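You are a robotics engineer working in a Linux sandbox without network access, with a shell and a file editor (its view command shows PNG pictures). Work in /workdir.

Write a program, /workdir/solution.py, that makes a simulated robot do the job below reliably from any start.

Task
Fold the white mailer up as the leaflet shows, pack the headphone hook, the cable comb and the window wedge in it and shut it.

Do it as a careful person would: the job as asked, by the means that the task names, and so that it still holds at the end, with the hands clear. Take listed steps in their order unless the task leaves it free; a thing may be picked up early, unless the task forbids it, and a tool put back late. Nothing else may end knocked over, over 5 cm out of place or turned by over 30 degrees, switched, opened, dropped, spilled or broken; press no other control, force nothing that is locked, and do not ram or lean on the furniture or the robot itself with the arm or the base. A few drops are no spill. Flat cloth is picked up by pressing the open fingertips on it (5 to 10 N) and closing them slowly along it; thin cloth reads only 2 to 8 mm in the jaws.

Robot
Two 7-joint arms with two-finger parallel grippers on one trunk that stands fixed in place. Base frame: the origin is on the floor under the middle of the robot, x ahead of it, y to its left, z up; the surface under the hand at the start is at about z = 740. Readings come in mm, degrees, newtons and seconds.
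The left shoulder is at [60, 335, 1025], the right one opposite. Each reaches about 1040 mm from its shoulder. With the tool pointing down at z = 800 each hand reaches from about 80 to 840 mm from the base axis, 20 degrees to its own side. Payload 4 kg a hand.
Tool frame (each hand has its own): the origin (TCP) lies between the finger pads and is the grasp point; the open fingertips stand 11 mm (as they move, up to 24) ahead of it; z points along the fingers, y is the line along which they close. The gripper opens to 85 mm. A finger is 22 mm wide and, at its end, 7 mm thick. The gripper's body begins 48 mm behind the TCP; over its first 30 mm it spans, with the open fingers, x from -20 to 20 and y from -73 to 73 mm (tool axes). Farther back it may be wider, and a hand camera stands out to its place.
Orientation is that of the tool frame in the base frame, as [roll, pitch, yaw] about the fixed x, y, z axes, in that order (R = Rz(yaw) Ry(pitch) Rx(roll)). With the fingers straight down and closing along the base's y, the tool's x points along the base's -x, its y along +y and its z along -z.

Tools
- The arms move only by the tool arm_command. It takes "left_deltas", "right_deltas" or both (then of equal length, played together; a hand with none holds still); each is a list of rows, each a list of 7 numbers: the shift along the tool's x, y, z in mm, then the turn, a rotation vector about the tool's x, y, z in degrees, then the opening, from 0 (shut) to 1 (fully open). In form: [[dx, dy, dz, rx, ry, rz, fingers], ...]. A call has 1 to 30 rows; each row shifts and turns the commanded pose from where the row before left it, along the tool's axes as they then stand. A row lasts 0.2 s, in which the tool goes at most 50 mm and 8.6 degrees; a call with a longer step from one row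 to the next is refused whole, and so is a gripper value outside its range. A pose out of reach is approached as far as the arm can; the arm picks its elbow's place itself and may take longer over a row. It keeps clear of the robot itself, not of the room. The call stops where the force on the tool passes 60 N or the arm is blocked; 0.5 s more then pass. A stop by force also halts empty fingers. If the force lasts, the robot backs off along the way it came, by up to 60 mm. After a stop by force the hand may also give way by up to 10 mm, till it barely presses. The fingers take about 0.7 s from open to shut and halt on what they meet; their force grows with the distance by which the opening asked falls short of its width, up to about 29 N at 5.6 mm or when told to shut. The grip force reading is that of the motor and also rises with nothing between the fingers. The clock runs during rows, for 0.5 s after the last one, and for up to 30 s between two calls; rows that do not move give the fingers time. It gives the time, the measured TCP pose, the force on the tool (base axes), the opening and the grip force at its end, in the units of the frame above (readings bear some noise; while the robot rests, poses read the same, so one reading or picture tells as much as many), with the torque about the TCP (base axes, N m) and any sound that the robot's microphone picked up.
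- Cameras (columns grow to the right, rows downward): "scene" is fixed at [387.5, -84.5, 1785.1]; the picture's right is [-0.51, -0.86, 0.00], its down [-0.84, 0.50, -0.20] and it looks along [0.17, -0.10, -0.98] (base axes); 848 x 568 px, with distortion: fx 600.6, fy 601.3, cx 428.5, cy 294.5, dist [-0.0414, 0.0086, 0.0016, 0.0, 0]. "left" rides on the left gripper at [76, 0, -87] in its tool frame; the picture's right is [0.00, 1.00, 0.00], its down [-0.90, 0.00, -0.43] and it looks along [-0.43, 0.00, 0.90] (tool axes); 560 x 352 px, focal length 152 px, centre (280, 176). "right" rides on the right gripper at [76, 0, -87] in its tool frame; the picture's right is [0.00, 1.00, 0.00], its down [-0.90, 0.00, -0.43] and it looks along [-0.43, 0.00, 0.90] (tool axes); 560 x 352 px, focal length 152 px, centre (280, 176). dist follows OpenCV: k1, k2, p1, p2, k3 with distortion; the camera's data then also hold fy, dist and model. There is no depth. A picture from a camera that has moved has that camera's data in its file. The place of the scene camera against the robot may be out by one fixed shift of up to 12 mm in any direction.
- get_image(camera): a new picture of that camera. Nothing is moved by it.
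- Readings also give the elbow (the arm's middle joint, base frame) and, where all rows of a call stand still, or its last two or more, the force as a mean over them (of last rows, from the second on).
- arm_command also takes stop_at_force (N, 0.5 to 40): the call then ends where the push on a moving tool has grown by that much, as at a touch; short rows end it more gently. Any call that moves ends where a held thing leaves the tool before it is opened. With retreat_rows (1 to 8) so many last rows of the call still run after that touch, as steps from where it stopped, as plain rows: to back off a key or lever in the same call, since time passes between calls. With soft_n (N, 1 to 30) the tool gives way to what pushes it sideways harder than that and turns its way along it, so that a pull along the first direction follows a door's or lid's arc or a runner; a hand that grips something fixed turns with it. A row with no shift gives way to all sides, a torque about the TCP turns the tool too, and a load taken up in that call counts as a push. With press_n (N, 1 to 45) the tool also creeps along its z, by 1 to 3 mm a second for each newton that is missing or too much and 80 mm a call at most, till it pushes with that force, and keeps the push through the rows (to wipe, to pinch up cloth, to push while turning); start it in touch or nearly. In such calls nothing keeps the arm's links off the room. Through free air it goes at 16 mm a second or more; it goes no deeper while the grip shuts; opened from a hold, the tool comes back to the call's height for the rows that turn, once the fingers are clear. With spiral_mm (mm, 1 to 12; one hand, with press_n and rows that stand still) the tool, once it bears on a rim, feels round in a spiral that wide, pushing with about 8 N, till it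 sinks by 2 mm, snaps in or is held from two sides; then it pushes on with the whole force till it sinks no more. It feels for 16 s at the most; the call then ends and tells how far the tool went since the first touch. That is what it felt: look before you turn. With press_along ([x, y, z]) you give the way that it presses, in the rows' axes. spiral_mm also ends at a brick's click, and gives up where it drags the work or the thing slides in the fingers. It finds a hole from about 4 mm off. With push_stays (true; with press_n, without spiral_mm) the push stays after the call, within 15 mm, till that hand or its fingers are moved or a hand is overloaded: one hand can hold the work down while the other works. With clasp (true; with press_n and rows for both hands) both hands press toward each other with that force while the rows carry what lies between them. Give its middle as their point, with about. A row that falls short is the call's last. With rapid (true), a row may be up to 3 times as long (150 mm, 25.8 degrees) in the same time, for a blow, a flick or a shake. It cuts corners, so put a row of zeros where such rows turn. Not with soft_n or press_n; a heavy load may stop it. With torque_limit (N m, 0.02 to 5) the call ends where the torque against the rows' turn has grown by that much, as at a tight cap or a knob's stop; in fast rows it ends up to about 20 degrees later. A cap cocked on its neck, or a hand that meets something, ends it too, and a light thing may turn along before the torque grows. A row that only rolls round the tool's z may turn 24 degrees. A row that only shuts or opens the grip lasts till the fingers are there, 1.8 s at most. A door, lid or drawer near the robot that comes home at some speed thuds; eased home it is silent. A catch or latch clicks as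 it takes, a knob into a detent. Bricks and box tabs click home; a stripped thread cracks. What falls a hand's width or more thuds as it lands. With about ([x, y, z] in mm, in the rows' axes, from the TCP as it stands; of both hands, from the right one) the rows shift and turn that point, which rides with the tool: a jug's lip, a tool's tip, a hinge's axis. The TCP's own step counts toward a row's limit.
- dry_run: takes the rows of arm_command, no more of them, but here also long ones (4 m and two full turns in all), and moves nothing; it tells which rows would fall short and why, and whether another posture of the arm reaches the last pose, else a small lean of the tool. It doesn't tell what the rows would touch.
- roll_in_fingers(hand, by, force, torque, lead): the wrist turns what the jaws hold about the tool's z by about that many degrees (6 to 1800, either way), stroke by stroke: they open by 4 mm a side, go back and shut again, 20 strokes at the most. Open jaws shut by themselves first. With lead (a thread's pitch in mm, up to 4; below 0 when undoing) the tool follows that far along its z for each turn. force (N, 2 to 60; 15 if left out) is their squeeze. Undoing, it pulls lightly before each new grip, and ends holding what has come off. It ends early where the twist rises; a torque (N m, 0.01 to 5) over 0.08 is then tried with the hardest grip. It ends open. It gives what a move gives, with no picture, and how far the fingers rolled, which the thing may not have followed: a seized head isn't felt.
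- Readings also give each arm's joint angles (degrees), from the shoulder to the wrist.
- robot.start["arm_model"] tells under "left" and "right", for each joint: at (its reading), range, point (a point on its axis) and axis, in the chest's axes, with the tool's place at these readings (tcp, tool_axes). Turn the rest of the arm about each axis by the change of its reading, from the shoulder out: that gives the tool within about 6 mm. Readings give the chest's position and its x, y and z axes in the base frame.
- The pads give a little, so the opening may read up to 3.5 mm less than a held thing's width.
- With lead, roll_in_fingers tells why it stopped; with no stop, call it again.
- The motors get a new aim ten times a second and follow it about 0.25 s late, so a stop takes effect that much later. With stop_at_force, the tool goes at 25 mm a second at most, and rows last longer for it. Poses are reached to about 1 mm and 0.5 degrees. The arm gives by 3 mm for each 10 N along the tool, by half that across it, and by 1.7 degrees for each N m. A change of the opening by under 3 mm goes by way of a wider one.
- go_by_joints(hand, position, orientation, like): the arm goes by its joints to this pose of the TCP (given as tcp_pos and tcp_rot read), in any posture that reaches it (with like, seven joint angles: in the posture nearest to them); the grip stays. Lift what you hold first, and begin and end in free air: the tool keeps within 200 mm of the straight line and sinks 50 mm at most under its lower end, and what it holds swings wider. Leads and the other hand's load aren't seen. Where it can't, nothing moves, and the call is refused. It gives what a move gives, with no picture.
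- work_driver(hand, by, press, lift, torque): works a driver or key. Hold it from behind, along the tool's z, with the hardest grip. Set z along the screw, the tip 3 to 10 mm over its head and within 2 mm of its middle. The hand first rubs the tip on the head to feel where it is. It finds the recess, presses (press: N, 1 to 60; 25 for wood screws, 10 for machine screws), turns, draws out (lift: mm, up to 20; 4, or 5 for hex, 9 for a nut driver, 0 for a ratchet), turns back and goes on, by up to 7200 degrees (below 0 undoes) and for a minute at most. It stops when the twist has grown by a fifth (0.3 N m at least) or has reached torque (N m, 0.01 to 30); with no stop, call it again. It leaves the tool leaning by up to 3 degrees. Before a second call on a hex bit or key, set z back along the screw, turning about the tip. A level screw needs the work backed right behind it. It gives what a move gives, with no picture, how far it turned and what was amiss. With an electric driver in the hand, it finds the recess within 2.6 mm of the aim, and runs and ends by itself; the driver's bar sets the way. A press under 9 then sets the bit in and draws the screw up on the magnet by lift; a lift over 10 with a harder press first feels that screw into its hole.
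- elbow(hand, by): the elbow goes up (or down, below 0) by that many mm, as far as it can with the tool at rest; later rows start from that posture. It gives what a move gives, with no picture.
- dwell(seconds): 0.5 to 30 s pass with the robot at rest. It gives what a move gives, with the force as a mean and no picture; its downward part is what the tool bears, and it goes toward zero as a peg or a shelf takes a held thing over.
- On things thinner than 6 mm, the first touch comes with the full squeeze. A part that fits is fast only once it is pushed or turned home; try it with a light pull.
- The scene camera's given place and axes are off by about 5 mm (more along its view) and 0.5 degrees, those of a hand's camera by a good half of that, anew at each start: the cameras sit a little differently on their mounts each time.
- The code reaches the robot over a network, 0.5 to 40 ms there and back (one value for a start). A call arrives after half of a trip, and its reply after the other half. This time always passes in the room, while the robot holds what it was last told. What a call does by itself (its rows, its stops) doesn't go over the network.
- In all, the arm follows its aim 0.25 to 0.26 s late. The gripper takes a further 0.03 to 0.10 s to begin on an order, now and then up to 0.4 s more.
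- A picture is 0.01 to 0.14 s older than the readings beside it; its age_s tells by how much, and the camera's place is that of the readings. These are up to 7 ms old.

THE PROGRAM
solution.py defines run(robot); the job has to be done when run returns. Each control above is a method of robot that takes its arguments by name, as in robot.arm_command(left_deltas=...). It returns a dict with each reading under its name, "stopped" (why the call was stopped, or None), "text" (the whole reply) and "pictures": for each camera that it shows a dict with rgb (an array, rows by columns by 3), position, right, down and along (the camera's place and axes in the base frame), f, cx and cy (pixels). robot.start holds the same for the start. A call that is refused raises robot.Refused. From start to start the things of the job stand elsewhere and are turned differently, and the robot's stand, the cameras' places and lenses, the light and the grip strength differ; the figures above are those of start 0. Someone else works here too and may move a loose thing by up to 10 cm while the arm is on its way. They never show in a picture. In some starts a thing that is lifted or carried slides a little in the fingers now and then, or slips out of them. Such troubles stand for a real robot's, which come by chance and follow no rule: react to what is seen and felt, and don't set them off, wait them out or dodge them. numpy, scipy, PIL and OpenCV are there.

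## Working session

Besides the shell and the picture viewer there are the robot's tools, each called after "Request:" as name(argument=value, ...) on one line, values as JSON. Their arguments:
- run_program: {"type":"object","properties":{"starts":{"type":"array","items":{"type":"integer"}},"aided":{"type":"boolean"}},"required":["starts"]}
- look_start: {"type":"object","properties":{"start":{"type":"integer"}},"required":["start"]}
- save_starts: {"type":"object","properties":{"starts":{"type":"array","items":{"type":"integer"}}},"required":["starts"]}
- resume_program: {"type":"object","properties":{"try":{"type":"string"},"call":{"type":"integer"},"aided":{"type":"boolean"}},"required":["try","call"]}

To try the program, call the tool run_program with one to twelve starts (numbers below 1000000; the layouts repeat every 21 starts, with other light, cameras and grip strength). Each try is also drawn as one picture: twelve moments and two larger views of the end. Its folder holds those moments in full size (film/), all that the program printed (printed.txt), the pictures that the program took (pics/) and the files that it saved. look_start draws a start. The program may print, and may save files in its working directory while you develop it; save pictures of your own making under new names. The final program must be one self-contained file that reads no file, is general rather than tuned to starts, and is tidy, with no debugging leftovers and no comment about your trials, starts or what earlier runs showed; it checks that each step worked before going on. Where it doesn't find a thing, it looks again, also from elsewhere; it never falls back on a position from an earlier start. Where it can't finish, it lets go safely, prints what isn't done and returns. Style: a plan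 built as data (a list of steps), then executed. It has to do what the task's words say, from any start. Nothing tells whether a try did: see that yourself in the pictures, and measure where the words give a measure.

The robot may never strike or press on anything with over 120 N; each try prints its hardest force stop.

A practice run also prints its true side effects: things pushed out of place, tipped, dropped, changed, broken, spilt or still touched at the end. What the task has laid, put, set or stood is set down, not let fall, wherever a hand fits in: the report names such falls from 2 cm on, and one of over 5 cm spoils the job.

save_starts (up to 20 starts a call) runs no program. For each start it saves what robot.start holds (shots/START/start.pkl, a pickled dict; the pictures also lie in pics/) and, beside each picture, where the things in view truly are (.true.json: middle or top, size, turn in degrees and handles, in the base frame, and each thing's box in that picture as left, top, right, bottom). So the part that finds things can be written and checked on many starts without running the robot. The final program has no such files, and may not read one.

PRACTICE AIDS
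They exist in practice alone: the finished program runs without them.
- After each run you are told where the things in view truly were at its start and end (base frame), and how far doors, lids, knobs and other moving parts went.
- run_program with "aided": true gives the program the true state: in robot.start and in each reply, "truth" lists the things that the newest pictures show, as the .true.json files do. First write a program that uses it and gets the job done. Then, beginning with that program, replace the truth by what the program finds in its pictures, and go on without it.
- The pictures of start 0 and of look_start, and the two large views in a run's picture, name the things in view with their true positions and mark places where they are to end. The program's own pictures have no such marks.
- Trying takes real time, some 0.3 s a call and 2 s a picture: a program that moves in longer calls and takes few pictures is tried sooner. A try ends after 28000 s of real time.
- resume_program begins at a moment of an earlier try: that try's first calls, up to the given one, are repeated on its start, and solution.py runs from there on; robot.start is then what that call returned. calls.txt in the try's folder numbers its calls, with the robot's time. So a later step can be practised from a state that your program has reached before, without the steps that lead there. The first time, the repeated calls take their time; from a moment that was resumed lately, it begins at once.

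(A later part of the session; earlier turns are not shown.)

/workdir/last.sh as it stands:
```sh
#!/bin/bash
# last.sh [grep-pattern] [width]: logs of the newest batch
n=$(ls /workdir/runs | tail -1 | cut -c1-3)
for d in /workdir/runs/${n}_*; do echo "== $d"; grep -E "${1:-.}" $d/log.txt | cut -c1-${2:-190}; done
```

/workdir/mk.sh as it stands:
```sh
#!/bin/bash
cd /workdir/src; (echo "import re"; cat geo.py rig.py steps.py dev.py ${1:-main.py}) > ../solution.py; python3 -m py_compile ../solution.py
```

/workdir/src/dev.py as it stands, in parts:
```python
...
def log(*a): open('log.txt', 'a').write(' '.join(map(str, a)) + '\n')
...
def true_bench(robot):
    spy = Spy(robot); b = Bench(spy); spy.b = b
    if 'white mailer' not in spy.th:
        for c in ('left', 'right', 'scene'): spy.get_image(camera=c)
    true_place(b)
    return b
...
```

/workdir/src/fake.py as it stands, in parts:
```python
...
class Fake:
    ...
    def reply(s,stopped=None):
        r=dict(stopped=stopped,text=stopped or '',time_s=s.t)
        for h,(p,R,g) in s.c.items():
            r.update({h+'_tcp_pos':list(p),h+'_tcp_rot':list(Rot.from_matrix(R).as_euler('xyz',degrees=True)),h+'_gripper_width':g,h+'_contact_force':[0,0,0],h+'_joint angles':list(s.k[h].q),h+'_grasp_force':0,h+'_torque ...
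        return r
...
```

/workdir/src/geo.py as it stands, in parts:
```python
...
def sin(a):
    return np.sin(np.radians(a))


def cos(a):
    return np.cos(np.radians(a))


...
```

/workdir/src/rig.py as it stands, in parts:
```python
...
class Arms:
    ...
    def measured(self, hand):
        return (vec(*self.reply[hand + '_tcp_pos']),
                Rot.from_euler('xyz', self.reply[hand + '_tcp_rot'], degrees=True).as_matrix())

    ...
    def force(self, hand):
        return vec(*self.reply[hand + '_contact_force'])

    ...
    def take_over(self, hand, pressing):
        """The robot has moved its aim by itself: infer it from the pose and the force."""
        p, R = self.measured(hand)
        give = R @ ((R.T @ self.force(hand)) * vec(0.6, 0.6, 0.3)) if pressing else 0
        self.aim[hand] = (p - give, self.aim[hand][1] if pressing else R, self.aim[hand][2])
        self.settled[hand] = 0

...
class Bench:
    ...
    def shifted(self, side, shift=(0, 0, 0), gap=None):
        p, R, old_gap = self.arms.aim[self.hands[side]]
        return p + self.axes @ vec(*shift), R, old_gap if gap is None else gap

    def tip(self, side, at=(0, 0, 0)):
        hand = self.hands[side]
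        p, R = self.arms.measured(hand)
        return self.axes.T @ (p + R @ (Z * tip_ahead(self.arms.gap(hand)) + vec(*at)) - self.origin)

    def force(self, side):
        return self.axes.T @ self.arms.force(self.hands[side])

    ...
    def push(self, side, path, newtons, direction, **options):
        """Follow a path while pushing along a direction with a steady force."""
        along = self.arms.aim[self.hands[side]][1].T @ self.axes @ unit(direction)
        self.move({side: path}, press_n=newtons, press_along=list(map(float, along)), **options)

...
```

Request:
run_program(starts=[9,14,5,12], aided=true)

```text
start 9: the program ran to its end; ended at 74 s after 52 calls; force stops 0; side effects: none; picture: runs/021_start9/film.png
truly, at the start (base frame, mm): white mailer middle [506.0, 53.0, 741.0], turned -90.0 degrees; headphone hook middle [598.0, -248.0, 748.0], turned 156.0 degrees; white mailer inside top [510.0, 53.0, 743.0], turned -90.0 degrees; cable comb middle [725.0, 258.0, 748.0], turned -5.0 degrees; window wedge middle [635.0, -130.0, 748.0], turned 28.0 degrees; white mailer left front ear middle [419.0, 168.0, 741.0], turned to -0.0 degrees (shut 90.0, open 0.0); white mailer right inner wall middle [507.0, -141.0, 741.0], turned to 0.0 degrees (shut 90.0, open 0.0); white mailer left outer wall middle [505.0, 178.0, 741.0], turned to -0.0 degrees (shut 90.0, open 0.0); white mailer front wall middle [418.0, 53.0, 741.0], turned to 0.0 degrees (shut 90.0, open 0.0); white mailer left wall top middle [505.0, 213.0, 741.0], turned to 0.0 degrees (shut 90.0, open 0.0); white mailer right wall top middle [507.0, -107.0, 741.0], turned to 0.0 degrees (shut 90.0, open 0.0); white mailer left inner wall middle [505.0,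 247.0, 741.0], turned to 0.0 degrees (shut 90.0, open 0.0); white mailer right outer wall middle [507.0, -72.0, 741.0], turned to -0.0 degrees (shut 90.0, open 0.0); white mailer left back ear middle [592.0, 169.0, 741.0], turned to 0.0 degrees (shut 90.0, open 0.0); white mailer right front ear middle [420.0, -62.0, 741.0], turned to -0.0 degrees (shut 90.0, open 0.0); white mailer back wall middle [594.0, 54.0, 741.0], turned to -0.0 degrees (shut 90.0, open 0.0)
truly, at the end (base frame, mm): white mailer middle [522.0, 27.0, 741.0], turned -89.0 degrees; headphone hook middle [598.0, -248.0, 748.0], turned 156.0 degrees; white mailer inside top [526.0, 27.0, 743.0], turned -89.0 degrees; cable comb middle [725.0, 258.0, 748.0], turned -5.0 degrees; window wedge middle [635.0, -130.0, 748.0], turned 28.0 degrees; white mailer right lid wing middle [699.0, -75.0, 742.0], turned to 0.1 degrees (shut 90.0, open 0.0); white mailer left front ear middle [452.0, 141.0, 769.0], turned to -1.2 degrees (shut 90.0, open 0.0); white mailer right back ear middle [611.0, -86.0, 742.0], turned to 0.3 degrees (shut 90.0, open 0.0); white mailer front wall middle [454.0, 26.0, 771.0], turned to 68.5 degrees (shut 90.0, open 0.0); white mailer left outer wall middle [520.0, 152.0, 742.0], turned to 0.1 degrees (shut 90.0, open 0.0); white mailer left wall top middle [519.0, 187.0, 742.0], turned to -0.1 degrees (shut 90.0, open 0.0); white mailer left back ear middle [606.0, 144.0, 742.0], turned to 0.1 degrees (shut 90.0, open 0.0); white mailer back wall middle [610.0, 29.0, 741.0], turned to -0.0 degrees (shut 90.0, open 0.0); white mailer lid middle [696.0, 30.0, 742.0], turned to 0.0 degrees (shut 90.0, open 0.0); white mailer left inner wall middle [518.0, 221.0, 742.0], turned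 to -0.0 degrees (shut 90.0, open 0.0); white mailer right outer wall middle [524.0, -98.0, 742.0], turned to 0.0 degrees (shut 90.0, open 0.0)
truly, parts that move: white mailer left front ear turns from 90 (shut) to 0 (open) degrees: -0 at the start, -3 to 0.3 on the way, -1.2 at the end; white mailer right inner wall turns from 90 (shut) to 0 (open) degrees: 0 at the start, 0 to 0.1 on the way, 0 at the end; white mailer left outer wall turns from 90 (shut) to 0 (open) degrees: -0 at the start, -0 to 0.8 on the way, 0.1 at the end; white mailer front wall turns from 90 (shut) to 0 (open) degrees: 0 at the start, 0 to 136.1 on the way, 68.5 at the end; white mailer left wall top turns from 90 (shut) to 0 (open) degrees: 0 at the start, -0.1 to 0 on the way, -0.1 at the end; white mailer right wall top turns from 90 (shut) to 0 (open) degrees: 0 at the start, -0.1 to 0 on the way, -0.1 at the end; white mailer left inner wall turns from 90 (shut) to 0 (open) degrees: 0 at the start, 0 to 0.1 on the way, -0 at the end; white mailer right outer wall turns from 90 (shut) to 0 (open) degrees: -0 at the start, -0 to 0.2 on the way, 0 at the end

start 14: the program ran to its end; ended at 64 s after 44 calls; force stops 0; side effects: none; picture: runs/021_start14/film.png
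truly, at the start (base frame, mm): white mailer middle [574.0, -22.0, 741.0], turned -93.0 degrees; headphone hook middle [887.0, -226.0, 748.0], turned 110.0 degrees; white mailer inside top [578.0, -23.0, 743.0], turned -93.0 degrees; cable comb middle [852.0, 176.0, 748.0], turned -141.0 degrees; window wedge middle [709.0, -256.0, 748.0], turned -105.0 degrees; white mailer right inner wall middle [564.0, -216.0, 741.0], turned to 0.0 degrees (shut 90.0, open 0.0); white mailer right wall top middle [566.0, -182.0, 741.0], turned to 0.0 degrees (shut 90.0, open 0.0); white mailer left inner wall middle [585.0, 171.0, 741.0], turned to 0.0 degrees (shut 90.0, open 0.0); white mailer left wall top middle [583.0, 137.0, 741.0], turned to 0.0 degrees (shut 90.0, open 0.0); white mailer left front ear middle [494.0, 97.0, 741.0], turned to -0.0 degrees (shut 90.0, open 0.0); white mailer left outer wall middle [581.0, 102.0, 741.0], turned to -0.0 degrees (shut 90.0, open 0.0); white mailer right outer wall middle [567.0, -147.0, 741.0], turned to -0.0 degrees (shut 90.0, open 0.0); white mailer right front ear middle [481.0, -132.0, 741.0], turned to -0.0 degrees (shut 90.0, open 0.0); white mailer right back ear middle [655.0, -142.0, 741.0], turned to 0.0 degrees (shut 90.0, open 0.0); white mailer left back ear middle [667.0, 88.0, 741.0], turned to 0.0 degrees (shut 90.0, open 0.0); white mailer front wall middle [487.0, -18.0, 741.0], turned to -0.0 degrees (shut 90.0, open 0.0)
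truly, at the end (base frame, mm): white mailer middle [590.0, -25.0, 741.0], turned -93.0 degrees; headphone hook middle [887.0, -226.0, 748.0], turned 110.0 degrees; white mailer inside top [594.0, -26.0, 743.0], turned -93.0 degrees; cable comb middle [852.0, 176.0, 748.0], turned -141.0 degrees; window wedge middle [709.0, -256.0, 748.0], turned -105.0 degrees; white mailer right lid wing middle [758.0, -140.0, 742.0], turned to 0.2 degrees (shut 90.0, open 0.0); white mailer left front ear middle [529.0, 93.0, 770.0], turned to -1.1 degrees (shut 90.0, open 0.0); white mailer right back ear middle [670.0, -145.0, 742.0], turned to 0.3 degrees (shut 90.0, open 0.0); white mailer front wall middle [522.0, -22.0, 771.0], turned to 69.2 degrees (shut 90.0, open 0.0); white mailer left outer wall middle [597.0, 99.0, 742.0], turned to 0.2 degrees (shut 90.0, open 0.0); white mailer left wall top middle [599.0, 134.0, 742.0], turned to -0.1 degrees (shut 90.0, open 0.0); white mailer left back ear middle [683.0, 84.0, 742.0], turned to 0.1 degrees (shut 90.0, open 0.0); white mailer back wall middle [678.0, -30.0, 741.0], turned to 0.0 degrees (shut 90.0, open 0.0); white mailer lid middle [764.0, -35.0, 741.0], turned to -0.0 degrees (shut 90.0, open 0.0); white mailer left inner wall middle [601.0, 168.0, 742.0], turned to -0.0 degrees (shut 90.0, open 0.0); white mailer right outer wall middle [583.0, -150.0, 742.0], turned to 0.1 degrees (shut 90.0, open 0.0)
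truly, parts that move: white mailer right inner wall turns from 90 (shut) to 0 (open) degrees: 0 at the start, 0 to 0 on the way, -0 at the end; white mailer right wall top turns from 90 (shut) to 0 (open) degrees: 0 at the start, -0.1 to 0 on the way, -0.1 at the end; white mailer left inner wall turns from 90 (shut) to 0 (open) degrees: 0 at the start, 0 to 0 on the way, -0 at the end; white mailer left wall top turns from 90 (shut) to 0 (open) degrees: 0 at the start, -0.1 to 0 on the way, -0.1 at the end; white mailer left front ear turns from 90 (shut) to 0 (open) degrees: -0 at the start, -4.6 to 0.3 on the way, -1.1 at the end; white mailer left outer wall turns from 90 (shut) to 0 (open) degrees: -0 at the start, -0 to 0.4 on the way, 0.2 at the end; white mailer right outer wall turns from 90 (shut) to 0 (open) degrees: -0 at the start, -0 to 0.8 on the way, 0.1 at the end; white mailer right front ear turns from 90 (shut) to 0 (open) degrees: -0 at the start, -4.6 to 0.1 on the way, -1.1 at the end

start 5: the program ran to its end; ended at 93 s after 53 calls; force stops 0; side effects: none; picture: runs/021_start5/film.png
truly, at the start (base frame, mm): white mailer middle [557.0, -41.0, 741.0], turned -62.0 degrees; headphone hook middle [557.0, -318.0, 748.0], turned -71.0 degrees; white mailer inside top [561.0, -39.0, 743.0], turned -62.0 degrees; cable comb middle [747.0, 212.0, 748.0], turned -49.0 degrees; window wedge middle [684.0, -424.0, 748.0], turned -52.0 degrees; white mailer left inner wall middle [466.0, 131.0, 741.0], turned to 0.0 degrees (shut 90.0, open 0.0); white mailer left wall top middle [482.0, 100.0, 741.0], turned to 0.0 degrees (shut 90.0, open 0.0); white mailer left back ear middle [580.0, 101.0, 741.0], turned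 to 0.0 degrees (shut 90.0, open 0.0); white mailer left outer wall middle [499.0, 70.0, 741.0], turned to -0.0 degrees (shut 90.0, open 0.0); white mailer left lid wing middle [663.0, 134.0, 741.0], turned to 0.0 degrees (shut 90.0, open 0.0); white mailer left front ear middle [427.0, 20.0, 741.0], turned to -0.0 degrees (shut 90.0, open 0.0); white mailer right front ear middle [534.0, -183.0, 741.0], turned to -0.0 degrees (shut 90.0, open 0.0); white mailer back wall middle [635.0, 0.0, 741.0], turned to -0.0 degrees (shut 90.0, open 0.0); white mailer right inner wall middle [648.0, -213.0, 741.0], turned to 0.0 degrees (shut 90.0, open 0.0); white mailer lid middle [711.0, 40.0, 741.0], turned to -0.0 degrees (shut 90.0, open 0.0); white mailer right wall top middle [632.0, -182.0, 741.0], turned to 0.0 degrees (shut 90.0, open 0.0)
truly, at the end (base frame, mm): white mailer middle [564.0, -19.0, 741.0], turned -79.0 degrees; headphone hook middle [557.0, -318.0, 748.0], turned -71.0 degrees; white mailer inside top [568.0, -18.0, 743.0], turned -79.0 degrees; cable comb middle [747.0, 212.0, 748.0], turned -49.0 degrees; window wedge middle [684.0, -424.0, 748.0], turned -52.0 degrees; white mailer right lid wing middle [755.0, -90.0, 742.0], turned to 0.0 degrees (shut 90.0, open 0.0); white mailer left front ear middle [477.0, 82.0, 770.0], turned to -0.9 degrees (shut 90.0, open 0.0); white mailer right back ear middle [670.0, -116.0, 742.0], turned to 0.3 degrees (shut 90.0, open 0.0); white mailer front wall middle [498.0, -31.0, 771.0], turned to 69.7 degrees (shut 90.0, open 0.0); white mailer left outer wall middle [541.0, 104.0, 742.0], turned to 0.2 degrees (shut 90.0, open 0.0); white mailer left wall top middle [535.0, 139.0, 742.0], turned to -0.1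 degrees (shut 90.0, open 0.0); white mailer left back ear middle [628.0, 110.0, 742.0], turned to 0.3 degrees (shut 90.0, open 0.0); white mailer back wall middle [651.0, -2.0, 742.0], turned to 0.0 degrees (shut 90.0, open 0.0); white mailer lid middle [736.0, 14.0, 742.0], turned to -0.0 degrees (shut 90.0, open 0.0); white mailer left inner wall middle [528.0, 172.0, 742.0], turned to 0.0 degrees (shut 90.0, open 0.0); white mailer right outer wall middle [587.0, -141.0, 742.0], turned to 0.0 degrees (shut 90.0, open 0.0)
truly, parts that move: white mailer left inner wall turns from 90 (shut) to 0 (open) degrees: 0 at the start, 0 to 0.1 on the way, 0 at the end; white mailer left wall top turns from 90 (shut) to 0 (open) degrees: 0 at the start, -0.1 to 0 on the way, -0.1 at the end; white mailer left back ear turns from 90 (shut) to 0 (open) degrees: 0 at the start, 0 to 0.3 on the way, 0.3 at the end; white mailer left outer wall turns from 90 (shut) to 0 (open) degrees: -0 at the start, -0 to 0.3 on the way, 0.2 at the end; white mailer left lid wing turns from 90 (shut) to 0 (open) degrees: 0 at the start, 0 to 0 on the way, 0 at the end; white mailer left front ear turns from 90 (shut) to 0 (open) degrees: -0 at the start, -6.8 to -0 on the way, -0.9 at the end; white mailer right front ear turns from 90 (shut) to 0 (open) degrees: -0 at the start, -6.8 to -0 on the way, -0.9 at the end; white mailer back wall turns from 90 (shut) to 0 (open) degrees: -0 at the start, -0 to 0.2 on the way, 0 at the end

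start 12: the program ran to its end; ended at 41 s after 20 calls; force stops 0; side effects: none; picture: runs/021_start12/film.png
truly, at the start (base frame, mm): white mailer middle [428.0, -5.0, 741.0], turned -81.0 degrees; headphone hook middle [621.0, -182.0, 748.0], turned 178.0 degrees; white mailer inside top [432.0, -4.0, 743.0], turned -81.0 degrees; cable comb middle [664.0, 193.0, 748.0], turned -92.0 degrees; window wedge middle [427.0, -323.0, 748.0], turned 177.0 degrees; white mailer left back ear middle [496.0, 122.0, 741.0], turned to 0.0 degrees (shut 90.0, open 0.0); white mailer left lid wing middle [585.0, 125.0, 741.0], turned to 0.0 degrees (shut 90.0, open 0.0); white mailer left wall top middle [404.0, 153.0, 741.0], turned to 0.0 degrees (shut 90.0, open 0.0); white mailer left outer wall middle [409.0, 118.0, 741.0], turned to -0.0 degrees (shut 90.0, open 0.0); white mailer left inner wall middle [399.0, 187.0, 741.0], turned to 0.0 degrees (shut 90.0, open 0.0); white mailer back wall middle [515.0, 8.0, 741.0], turned to -0.0 degrees (shut 90.0, open 0.0); white mailer lid middle [601.0, 21.0, 741.0], turned to -0.0 degrees (shut 90.0, open 0.0); white mailer right inner wall middle [457.0, -197.0, 741.0], turned to 0.0 degrees (shut 90.0, open 0.0); white mailer right wall top middle [452.0, -163.0, 741.0], turned to 0.0 degrees (shut 90.0, open 0.0); white mailer tuck flap middle [682.0, 34.0, 741.0], turned to -0.0 degrees (shut 90.0, open 0.0); white mailer left front ear middle [325.0, 96.0, 741.0], turned to -0.0 degrees (shut 90.0, open 0.0)
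truly, at the end (base frame, mm): white mailer middle [439.0, -4.0, 742.0], turned -86.0 degrees; headphone hook middle [621.0, -182.0, 748.0], turned 178.0 degrees; cable comb middle [664.0, 193.0, 748.0], turned -92.0 degrees; window wedge middle [427.0, -323.0, 748.0], turned 177.0 degrees; white mailer front wall middle [352.0, -10.0, 742.0], turned to 0.1 degrees (shut 90.0, open 0.0); white mailer back wall middle [527.0, 3.0, 742.0], turned to 0.0 degrees (shut 90.0, open 0.0); white mailer right front ear middle [361.0, -125.0, 742.0], turned to 0.0 degrees (shut 90.0, open 0.0); white mailer right outer wall middle [448.0, -128.0, 742.0], turned to 0.3 degrees (shut 90.0, open 0.0); white mailer right back ear middle [534.0, -112.0, 742.0], turned to 0.3 degrees (shut 90.0, open 0.0); white mailer left outer wall middle [430.0, 121.0, 742.0], turned to 0.6 degrees (shut 90.0, open 0.0); white mailer right wall top middle [451.0, -163.0, 742.0], turned to -0.1 degrees (shut 90.0, open 0.0); white mailer left back ear middle [517.0, 117.0, 742.0], turned to 0.0 degrees (shut 90.0, open 0.0); white mailer left front ear middle [344.0, 105.0, 742.0], turned to 0.0 degrees (shut 90.0, open 0.0); white mailer lid middle [613.0, 9.0, 742.0], turned to -0.0 degrees (shut 90.0, open 0.0); white mailer right lid wing middle [621.0, -96.0, 742.0], turned to 0.0 degrees (shut 90.0, open 0.0); white mailer left wall top middle [427.0, 156.0, 742.0], turned to -0.1 degrees (shut 90.0, open 0.0)
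truly, parts that move: white mailer left back ear turns from 90 (shut) to 0 (open) degrees: 0 at the start, 0 to 0 on the way, 0 at the end; white mailer left lid wing turns from 90 (shut) to 0 (open) degrees: 0 at the start, 0 to 0 on the way, 0 at the end; white mailer left wall top turns from 90 (shut) to 0 (open) degrees: 0 at the start, -0.1 to 0 on the way, -0.1 at the end; white mailer left outer wall turns from 90 (shut) to 0 (open) degrees: -0 at the start, -0 to 0.8 on the way, 0.6 at the end; white mailer left inner wall turns from 90 (shut) to 0 (open) degrees: 0 at the start, 0 to 0.1 on the way, 0.1 at the end; white mailer back wall turns from 90 (shut) to 0 (open) degrees: -0 at the start, -0 to -0 on the way, 0 at the end; white mailer lid turns from 90 (shut) to 0 (open) degrees: -0 at the start, -0 to -0 on the way, -0 at the end; white mailer right inner wall turns from 90 (shut) to 0 (open) degrees: 0 at the start, 0 to 0.1 on the way, 0 at the end
```

```bash
cd /workdir; cat runs/021_start9/log.txt | sed 's/unseen.*//' | cut -c1-170; cat runs/021_start12/log.txt | sed 's/unseen.*//'| cut -c1-170 | head -22;  grep LOOK runs/021_start5/log.txt | sed 's/unseen.*//'
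```

```text
1 drag t=2 |+ [189.7 0.3 109.3] e[-0.4 0.3 -0.7] F[-0.2 -0.2 0.6] g0 |- [-189.6 -1.7 110.6] e[ 0.5 -1.7 0.6] F[-0.8 -0.5 0. ] g0
2 drag t=3 |+ [192.3 1.1 14. ] e[2.2 1.2 2. ] F[ 0.6 0.1 -0.9] g0 |- [-188.8 -0. 12.2] e[1.2 0. 0.2] F[0.6 0.2 0.1] g0
3 drag t=5 |+ [189.7 0.9 4.9] e[-1.1 0.5 6.2] F[0.6 0.1 0.5] g0 stopped in row 5 (
4 drag t=7 |- [-188.4 0.3 4.9] e[1.3 0.3 6.8] F[ 0. 0.1 -0.1] g0 stopped in row 5 (
5 drag t=9 |+ [228.4 0.8 4.5] e[0.4 0.8 2. ] F[-1.7 -1.5 5.5] g0 |- [-152.8 -0.3 4.3] e[-0.7 -0.4 1.9] F[-2.2 -0.3 6.3] g0
6 drag t=11 |+ [229. 0. 111.5] e[ 1. -0. 1.5] F[ 0. 1.1 -0.2] g0 |- [-153.2 -1. 108.5] e[-1.2 -1.1 -1.5] F[-0.7 -0.2 0.2] g0
8 LOOK dragged  | [507.0, 27.0, 742.0] -89.0 0  
9 lift_front t=14 |+ [ 70.9 -114.9 109.1] e[ 0.9 0.1 -0.9] F[ 0.3 0.6 -0.9] g0 |- [-62.7 21.2 111.3] e[-2.8 1.3 1.2] F[ 0.4 -0.1 -0.2] g0
10 lift_front t=16 |+ [ 28.5 -114.9 10.3] e[ 0.5 1.1 -1.1] F[0.1 0.3 0.1] g0 |- [28.3 1.5 19.3] e[0.4 1.5 0.3] F[ 0. 0.5 -0.8] g0
11 lift_front t=18 |- [28.4 1.8 7.4] e[ 0.3 1.3 -11.7] F[-6.6 -6.8 27.1] g0
12 lift_front t=19 |+ [ 26.8 -116.5 3.1] e[-1.4 -0.9 6.1] F[ 0.2 -0.1 1.5] g0 stopped in row 5 (
13 lift_front t=21 |+ [ 28. -135.4 0.3] e[-0. 0.5 0.5] F[ 0.4 -0.3 1.2] g0
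14 lift_front t=23 |+ [ 26.8 -124.2 0.5] e[-1.2 6.3 0.7] F[ 1.8 -15.2 9. ] g0
15 lift_front t=27 |+ [ 27.7 -97.9 47.7] e[ 2. -3.9 3.3] F[ 2.2 -10.9 6.9] g0
16 lift_front t=28 |+ [ 28.7 -143.1 33.8] e[ 2.3 -0.2 2.3] F[-0. -0.4 -0.3] g0
17 lift_front t=28 |- [27. 35.3 13.6] e[-1.1 -4.7 -8.5] F[ 0.3 0.4 -0.2] g0
19 LOOK front lifted F=19 | [518.0, 26.0, 741.0] -89.0 0  
20 crease_front t=30 |+ [ 29. -135.1 7.2] e[1. 1.2 0.5] F[-0.1 0.1 0.1] g0 |- [29. 40.4 20.6] e[1.1 0.4 1.6] F[0.9 0.1 0.1] g0
21 crease_front t=32 |- [29.2 40.6 7.3] e[ 0.7 0.4 -12.5] F[-6. -6.9 25.6] g0
22 crease_front t=35 |+ [ 26.1 -32.2 29.8] e[-1.9 -1.9 3.8] F[ 1. -3.4 5.4] g0
23 crease_front t=48 |+ [ 26.2 -31.7 29.5] e[-1.8 -1.4 3.5] F[ 1.2 -2.5 4.1] g0 |- [30.4 44. 7.4] e[ 1.1 -1.3 8.7] F[-3.7 -2.8 23.7] g0
25 LOOK front over F=136 feL=-3 feR=-3 | [522.0, 25.0, 741.0] -89.0 0  
26 crease_front t=50 |+ [ 28.3 -90.7 43.5] e[ 0.3 -0.6 0.7] F[-0.4 0. 0.2] g0
27 crease_front t=51 |+ [ 148.5 -100.9 124.5] e[ 0.5 -0.8 1.7] F[ 1.2 -1. 0. ] g0 |- [-29. 32. 93.3] e[-0.1 -3.1 -5.3] F[0.1 0.7 0.6] g0
29 LOOK front done F=81 | [521.0, 26.0, 742.0] -89.0 0  
30 grip_front t=54 |+ [188.9 121.2 119.5] e[-0.9 1.4 -0.6] F[-0.3 0.5 0. ] g0 |- [-41.6 -74.3 98.5] e[ 0.4 -2. 0.3] F[-0.4 0.6 -0.5] g40
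31 grip_front t=55 |- [-41.2 -64. 24.7] e[ 0.7 -3.5 -1.4] F[ 0.1 -1.2 0.1] g40
32 grip_front t=57 |- [-42. -61. 26.7] e[-0.1 -0.5 0.7] F[-0. -0.6 -0.2] g3
33 lift_back t=59 |+ [163.3 178.1 27. ] e[-1.7 0.1 -4. ] F[-0.1 -0.6 0.1] g0 |- [-42.2 -69.4 23.3] e[-0.3 -0.1 0.6] F[-0.5 -0.5 3.9] g3
35 LOOK tilted F=59 | [522.0, 27.0, 742.0] -89.0 0  
36 lift_back t=60 |+ [118.3 178. 29.7] e[-1.7 0.1 -1.3] F[ 0.4 -0.2 -0.8] g0
37 lift_back t=61 |- [-42.4 -65.1 25.5] e[-0.4 0.3 0.8] F[-0.1 -1.2 3. ] g3
38 release_fron t=63 |- [-39.2 -91.7 99.6] e[-1. -0.7 1.2] F[ 0.6 -0.6 -0.2] g30
40 LOOK on finger F=68 | [522.0, 27.0, 742.0] -89.0 0  
41 lift_back t=65 |- [-32. 4.2 22.8] e[-2.1 -0.8 -2.3] F[ 0.2 0.3 -0.4] g0
42 lift_back t=66 |+ [119.1 185.5 20. ] e[-1.1 0.9 -1.1] F[ 1. -0. 0.4] g0 |- [-30.5 4.9 9.7] e[-0.5 -0.1 -2.3] F[-0.3 0.4 0.2] g0
43 lift_back t=67 |- [-30.8 5.2 6.2] e[-0.8 -0. -5.9] F[-3.5 -5.4 19.6] g0
45 LOOK held F=68 | [522.0, 27.0, 741.0] -89.0 0  
46 lift_back t=71 |+ [119. 1.7 115.7] e[ 1.1 -0.8 -1.5] F[ 0.2 -0.6 -0.1] g0
48 LOOK back up F=68 | [522.0, 27.0, 741.0] -89.0 0  
49 lift_back t=73 |+ [116.5 156.1 84.1] e[-0.5 -1.7 -2.2] F[ 0.1 -0.6 -0.4] g0
50 lift_back t=74 |- [-60.3 -5.7 95.7] e[ 0.5 -2.4 -4.2] F[ 0.2 0.6 -0.1] g0
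52 LOOK back lifted F=68 | [522.0, 27.0, 741.0] -89.0 0  
Traceback (most recent call last):
  File "solution.py", line 594, in run
    lift_back(b)
    ~~~~~~~~~^^^
  File "solution.py", line 410, in lift_back
    raise GiveUp('the back wall did not come up')
<run_path>.GiveUp: the back wall did not come up

1 untwist t=16 |+ [374. 64.5 221.4] e[ 0.4 0.2 -0.3] F[0.4 0.1 1.1] g85 |- [-143.3 116.6 244.1] e[ 0.1 -0. 0. ] F[ 0.3 0.2 -0.5] g85
2 drag t=17 |+ [190.2 1. 110.4] e[0. 0.9 0.4] F[ 0.8 -0.3 0.1] g0 |- [-190.1 0.5 110.1] e[-0.1 0.5 0.1] F[-0.3 -0.8 0. ] g0
3 drag t=19 |+ [188.5 -1.5 11.3] e[-1.5 -1.4 -0.7] F[ 0.1 -0.5 -1.6] g0 |- [-189.2 -0.4 10.9] e[ 0.9 -0.4 -1.1] F[ 0.7 -0.5 0. ] g0
4 drag t=20 |+ [188.9 -0.7 4.9] e[-0.3 0. 7.3] F[-0.2 0.4 1.2] g0 stopped in row 4 (
5 drag t=21 |- [-189. 0.1 4.7] e[0.8 0.3 7.1] F[0.1 0.7 0.8] g0 stopped in row 4 (
6 drag t=24 |+ [187.6 -34. 4.1] e[0.9 1.7 1.5] F[1.1 1.4 4.6] g0 |- [-189. 21.7 4.1] e[-0.3 -1.8 1.9] F[-1.4 -3.5 9. ] g0
7 drag t=25 |+ [185.9 -37.6 109.6] e[-0.8 -1.7 -0.4] F[-0.5 0.8 0.9] g0 |- [-189.7 24.2 108. ] e[-1.1 0.5 -2. ] F[-0.7 -0.3 0.2] g0
9 LOOK dragged  | [427.0, -4.0, 742.0] -86.0 0  
10 lift_front t=27 |+ [ 70.8 -112.8 111.1] e[0.8 2.1 1.1] F[-0.3 0.6 -0.6] g0 |- [-58.6 18.1 110.9] e[ 1.5 -1.7 0.9] F[ 1.1 0.1 -0.6] g0
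11 lift_front t=29 |+ [ 26.8 -115.6 11.2] e[-1.2 0.4 -0.2] F[ 0.4 -0.1 -0.2] g0 |- [29.2 0.2 21.4] e[1.1 0.2 2.3] F[0.5 0.2 0.1] g0
12 lift_front t=30 |- [29.2 -0. 7.4] e[ 0.7 -0.1 -12.4] F[-5.6 -4.5 23.9] g0
13 lift_front t=32 |+ [ 27.1 -115.1 3.5] e[-0.4 0.8 6.2] F[-0.7 0. 0.7] g0 stopped in row 6 (
14 lift_front t=33 |+ [ 27.2 -136.6 0.2] e[-0.8 -0.7 0. ] F[0. 0.3 1.7] g0
15 lift_front t=36 |+ [ 27.7 -123.5 0.7] e[-0.5 6.9 0.5] F[ 1.7 -14.4 7.1] g0
16 lift_front t=39 |+ [ 28.1 -61.2 42. ] e[ 1.4 32.5 -3.2] F[ 0.4 -14.2 -5.8] g0
17 lift_front t=40 |+ [ 26.4 -103.7 32.2] e[-1.3 0.9 2.6] F[ 0.8 0.3 -0.1] g0
18 lift_front t=41 |- [29. 34.9 17.3] e[ 1. -5.1 -4.8] F[0.3 0.9 0.9] g0
20 LOOK front lifted  | [439.0, -4.0, 742.0] -86.0 0  
Traceback (most recent call last):
  File "solution.py", line 592, in run
    lift_front(b)
    ~~~~~~~~~~^^^
9 LOOK dragged  | [548.0, -18.0, 742.0] -79.0 0  
20 LOOK front lifted F=18 | [561.0, -17.0, 742.0] -79.0 0  
26 LOOK front over F=138 feL=-7 feR=-7 | [564.0, -19.0, 741.0] -79.0 0  
30 LOOK front done F=82 | [564.0, -18.0, 742.0] -79.0 0  
36 LOOK tilted F=60 | [563.0, -18.0, 742.0] -79.0 0  
41 LOOK on finger F=70 | [564.0, -18.0, 742.0] -79.0 0  
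46 LOOK held F=70 | [564.0, -18.0, 741.0] -79.0 0  
49 LOOK back up F=70 | [564.0, -19.0, 741.0] -79.0 0  
53 LOOK back lifted F=70 | [564.0, -19.0, 741.0] -79.0 0  
```

```bash
cd /workdir
cat > src/m2.py <<'E'


def run(robot):
    b = true_bench(robot)
    try:
        b.arms.take_over('right', True); b.arms.take_over('left', True)
        def show(a):
            r = b.robot.get_image(camera='right'); R = b.axes.T @ b.arms.measured('right')[1]
            log('   a', a, 'F', b.robot.th['white mailer front wall']['now'], b.robot.th['white mailer']['centre'], 'holder', b.force(-1), b.tip(-1), 'z', np.degrees(R[:2, 2]), 'corner', b.tip(1, (-11, 0, 0)), b.arms.reply['right_joint angles'])
        show(0)
        last = 0
        for A in ([2, 5], [8, 11], [14, 17], [20, 23], [26, 29, 32], [35, 38, 41]):
            b.push(1, [b.shifted(1, (0, 63 * (cos(last) - cos(a)), 63 * (sin(a) - sin(last)))) for a in A], 16, V); last = A[-1]
            show(last)
            if b.robot.th['white mailer front wall']['now'] < last - 12: break
    except Exception:
        log(traceback.format_exc()[-700:])
E
./mk.sh m2.py; sed -n 13,17p runs/021_start12/calls.txt | cut -c1-250
```

```text
13 32.0 s arm_command
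14 33.4 s arm_command
15 35.5 s arm_command
16 39.4 s arm_command
17 40.3 s arm_command
```

Request:
resume_program(try="runs/021_start12", call=15, aided=true)

```text
start 12: the program ran to its end; ended at 42 s after 13 calls; force stops 0; side effects: od mailer is still touched; od mailer front is still touched; picture: runs/022_start12/film.png
truly, at the start (base frame, mm): white mailer middle [428.0, -5.0, 741.0], turned -81.0 degrees; headphone hook middle [621.0, -182.0, 748.0], turned 178.0 degrees; white mailer inside top [432.0, -4.0, 743.0], turned -81.0 degrees; cable comb middle [664.0, 193.0, 748.0], turned -92.0 degrees; window wedge middle [427.0, -323.0, 748.0], turned 177.0 degrees; white mailer left back ear middle [496.0, 122.0, 741.0], turned to 0.0 degrees (shut 90.0, open 0.0); white mailer left lid wing middle [585.0, 125.0, 741.0], turned to 0.0 degrees (shut 90.0, open 0.0); white mailer left wall top middle [404.0, 153.0, 741.0], turned to 0.0 degrees (shut 90.0, open 0.0); white mailer left outer wall middle [409.0, 118.0, 741.0], turned to -0.0 degrees (shut 90.0, open 0.0); white mailer left inner wall middle [399.0, 187.0, 741.0], turned to 0.0 degrees (shut 90.0, open 0.0); white mailer back wall middle [515.0, 8.0, 741.0], turned to -0.0 degrees (shut 90.0, open 0.0); white mailer lid middle [601.0, 21.0, 741.0], turned to -0.0 degrees (shut 90.0, open 0.0); white mailer right inner wall middle [457.0, -197.0, 741.0], turned to 0.0 degrees (shut 90.0, open 0.0); white mailer right wall top middle [452.0, -163.0, 741.0], turned to 0.0 degrees (shut 90.0, open 0.0); white mailer tuck flap middle [682.0, 34.0, 741.0], turned to -0.0 degrees (shut 90.0, open 0.0); white mailer left front ear middle [325.0, 96.0, 741.0],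 turned to -0.0 degrees (shut 90.0, open 0.0)
truly, at the end (base frame, mm): white mailer middle [440.0, -4.0, 741.0], turned -86.0 degrees; headphone hook middle [621.0, -182.0, 748.0], turned 178.0 degrees; white mailer inside top [444.0, -4.0, 743.0], turned -86.0 degrees; cable comb middle [664.0, 193.0, 748.0], turned -92.0 degrees; window wedge middle [427.0, -323.0, 748.0], turned 177.0 degrees; white mailer front wall middle [359.0, -10.0, 761.0], turned to 38.4 degrees (shut 90.0, open 0.0); white mailer back wall middle [528.0, 3.0, 742.0], turned to 0.1 degrees (shut 90.0, open 0.0); white mailer right front ear middle [369.0, -125.0, 760.0], turned to 0.0 degrees (shut 90.0, open 0.0); white mailer right outer wall middle [449.0, -129.0, 742.0], turned to 0.6 degrees (shut 90.0, open 0.0); white mailer right back ear middle [535.0, -112.0, 742.0], turned to 0.0 degrees (shut 90.0, open 0.0); white mailer right wall top middle [452.0, -164.0, 742.0], turned to -0.1 degrees (shut 90.0, open 0.0); white mailer left outer wall middle [430.0, 120.0, 742.0], turned to 0.1 degrees (shut 90.0, open 0.0); white mailer left front ear middle [351.0, 104.0, 760.0], turned to 0.0 degrees (shut 90.0, open 0.0); white mailer left back ear middle [517.0, 117.0, 742.0], turned to 0.0 degrees (shut 90.0, open 0.0); white mailer right inner wall middle [455.0, -198.0, 743.0], turned to 0.0 degrees (shut 90.0, open 0.0); white mailer left wall top middle [427.0, 155.0, 742.0], turned to -0.1 degrees (shut 90.0, open 0.0)
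truly, parts that move: white mailer left back ear turns from 90 (shut) to 0 (open) degrees: 0 at the start, 0 to 0 on the way, 0 at the end; white mailer left lid wing turns from 90 (shut) to 0 (open) degrees: 0 at the start, 0 to 0 on the way, 0 at the end; white mailer left wall top turns from 90 (shut) to 0 (open) degrees: 0 at the start, -0.1 to 0 on the way, -0.1 at the end; white mailer left outer wall turns from 90 (shut) to 0 (open) degrees: -0 at the start, -0 to 0.3 on the way, 0.1 at the end; white mailer left inner wall turns from 90 (shut) to 0 (open) degrees: 0 at the start, 0 to 0.1 on the way, 0.1 at the end; white mailer back wall turns from 90 (shut) to 0 (open) degrees: -0 at the start, -0 to 0.1 on the way, 0.1 at the end; white mailer lid turns from 90 (shut) to 0 (open) degrees: -0 at the start, -0.1 to -0 on the way, -0.1 at the end; white mailer right inner wall turns from 90 (shut) to 0 (open) degrees: 0 at the start, 0 to 0.1 on the way, 0 at the end
```

```bash
cd /workdir; ./last.sh . 250
```

```text
== /workdir/runs/022_start12
   a 0 F 0.0 [434.0, -4.0, 741.0] holder [-2.6  2.  23.2] [29.7 -1.7  7.4] z [ 0.4 -3. ] corner [  27.3 -119.4   -0.3] [18.2, 47.8, -44.5, 115.4, 49.2, 40.4, 90.1]
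2 run t=36 |+ [ 27.9 -127.6 3.4] e[ 1.5 -6.5 -0.4] F[ 0.3 -11.6 0.3] g0
   a 5 F 2.6 [437.0, -4.0, 741.0] holder [-2.2  3.1 23. ] [29.8  0.1  7.7] z [ 0.4 -3. ] corner [  27.9 -116.6    2.8] [17.6, 47.7, -44.9, 114.9, 48.6, 41.0, 90.8]
4 run t=37 |+ [ 28.3 -126. 10. ] e[ 0.5 -6.2 0.3] F[ 0.8 -13.7 -0.5] g0
   a 11 F 8.4 [437.0, -4.0, 741.0] holder [-1.6  4.  24.6] [30.2  0.8  7.3] z [ 0.5 -3.2] corner [  28.2 -115.     9.4] [16.8, 47.3, -45.9, 114.4, 47.5, 42.3, 92.1]
6 run t=38 |+ [ 28.2 -122.7 16.6] e[ 0.4 -6.5 0.3] F[ 2.2 -12.3 -0.4] g0
   a 17 F 12.9 [440.0, -4.0, 741.0] holder [-1.8  4.6 24.3] [30.3  1.4  7.3] z [ 0.4 -3.2] corner [  28.1 -111.7   16. ] [16.0, 46.8, -46.8, 113.8, 46.6, 43.4, 93.1]
8 run t=39 |+ [ 28.2 -120.6 23.1] e[ 1.3 -7.5 0.4] F[ 2. -14.2 0.9] g0
   a 23 F 18.9 [440.0, -4.0, 741.0] holder [-2.   5.2 24.4] [30.3  1.4  7.3] z [ 0.5 -3.3] corner [  28.1 -109.7   22.5] [15.4, 46.4, -47.6, 113.1, 45.6, 44.7, 94.3]
10 run t=40 |+ [ 28.4 -115.6 33.2] e[ 1.5 -8.1 1.9] F[ 2.2 -14.1 4.2] g0
   a 32 F 29.3 [440.0, -4.0, 741.0] holder [-2.6  3.2 24.6] [30.3  1.4  7.3] z [ 0.5 -3.2] corner [  28.4 -104.6   32.6] [14.4, 45.6, -48.7, 112.1, 44.4, 46.4, 95.8]
12 run t=42 |+ [ 28.2 -110. 41.3] e[ 1.1 -8.9 1.7] F[ 1.8 -13.4 5.4] g0
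   a 41 F 38.4 [440.0, -4.0, 741.0] holder [-2.4  4.7 23.6] [30.2  1.4  7.7] z [ 0.5 -3. ] corner [ 28.2 -99.   40.7] [13.5, 45.1, -49.6, 111.1, 43.5, 47.8, 97.1]
```

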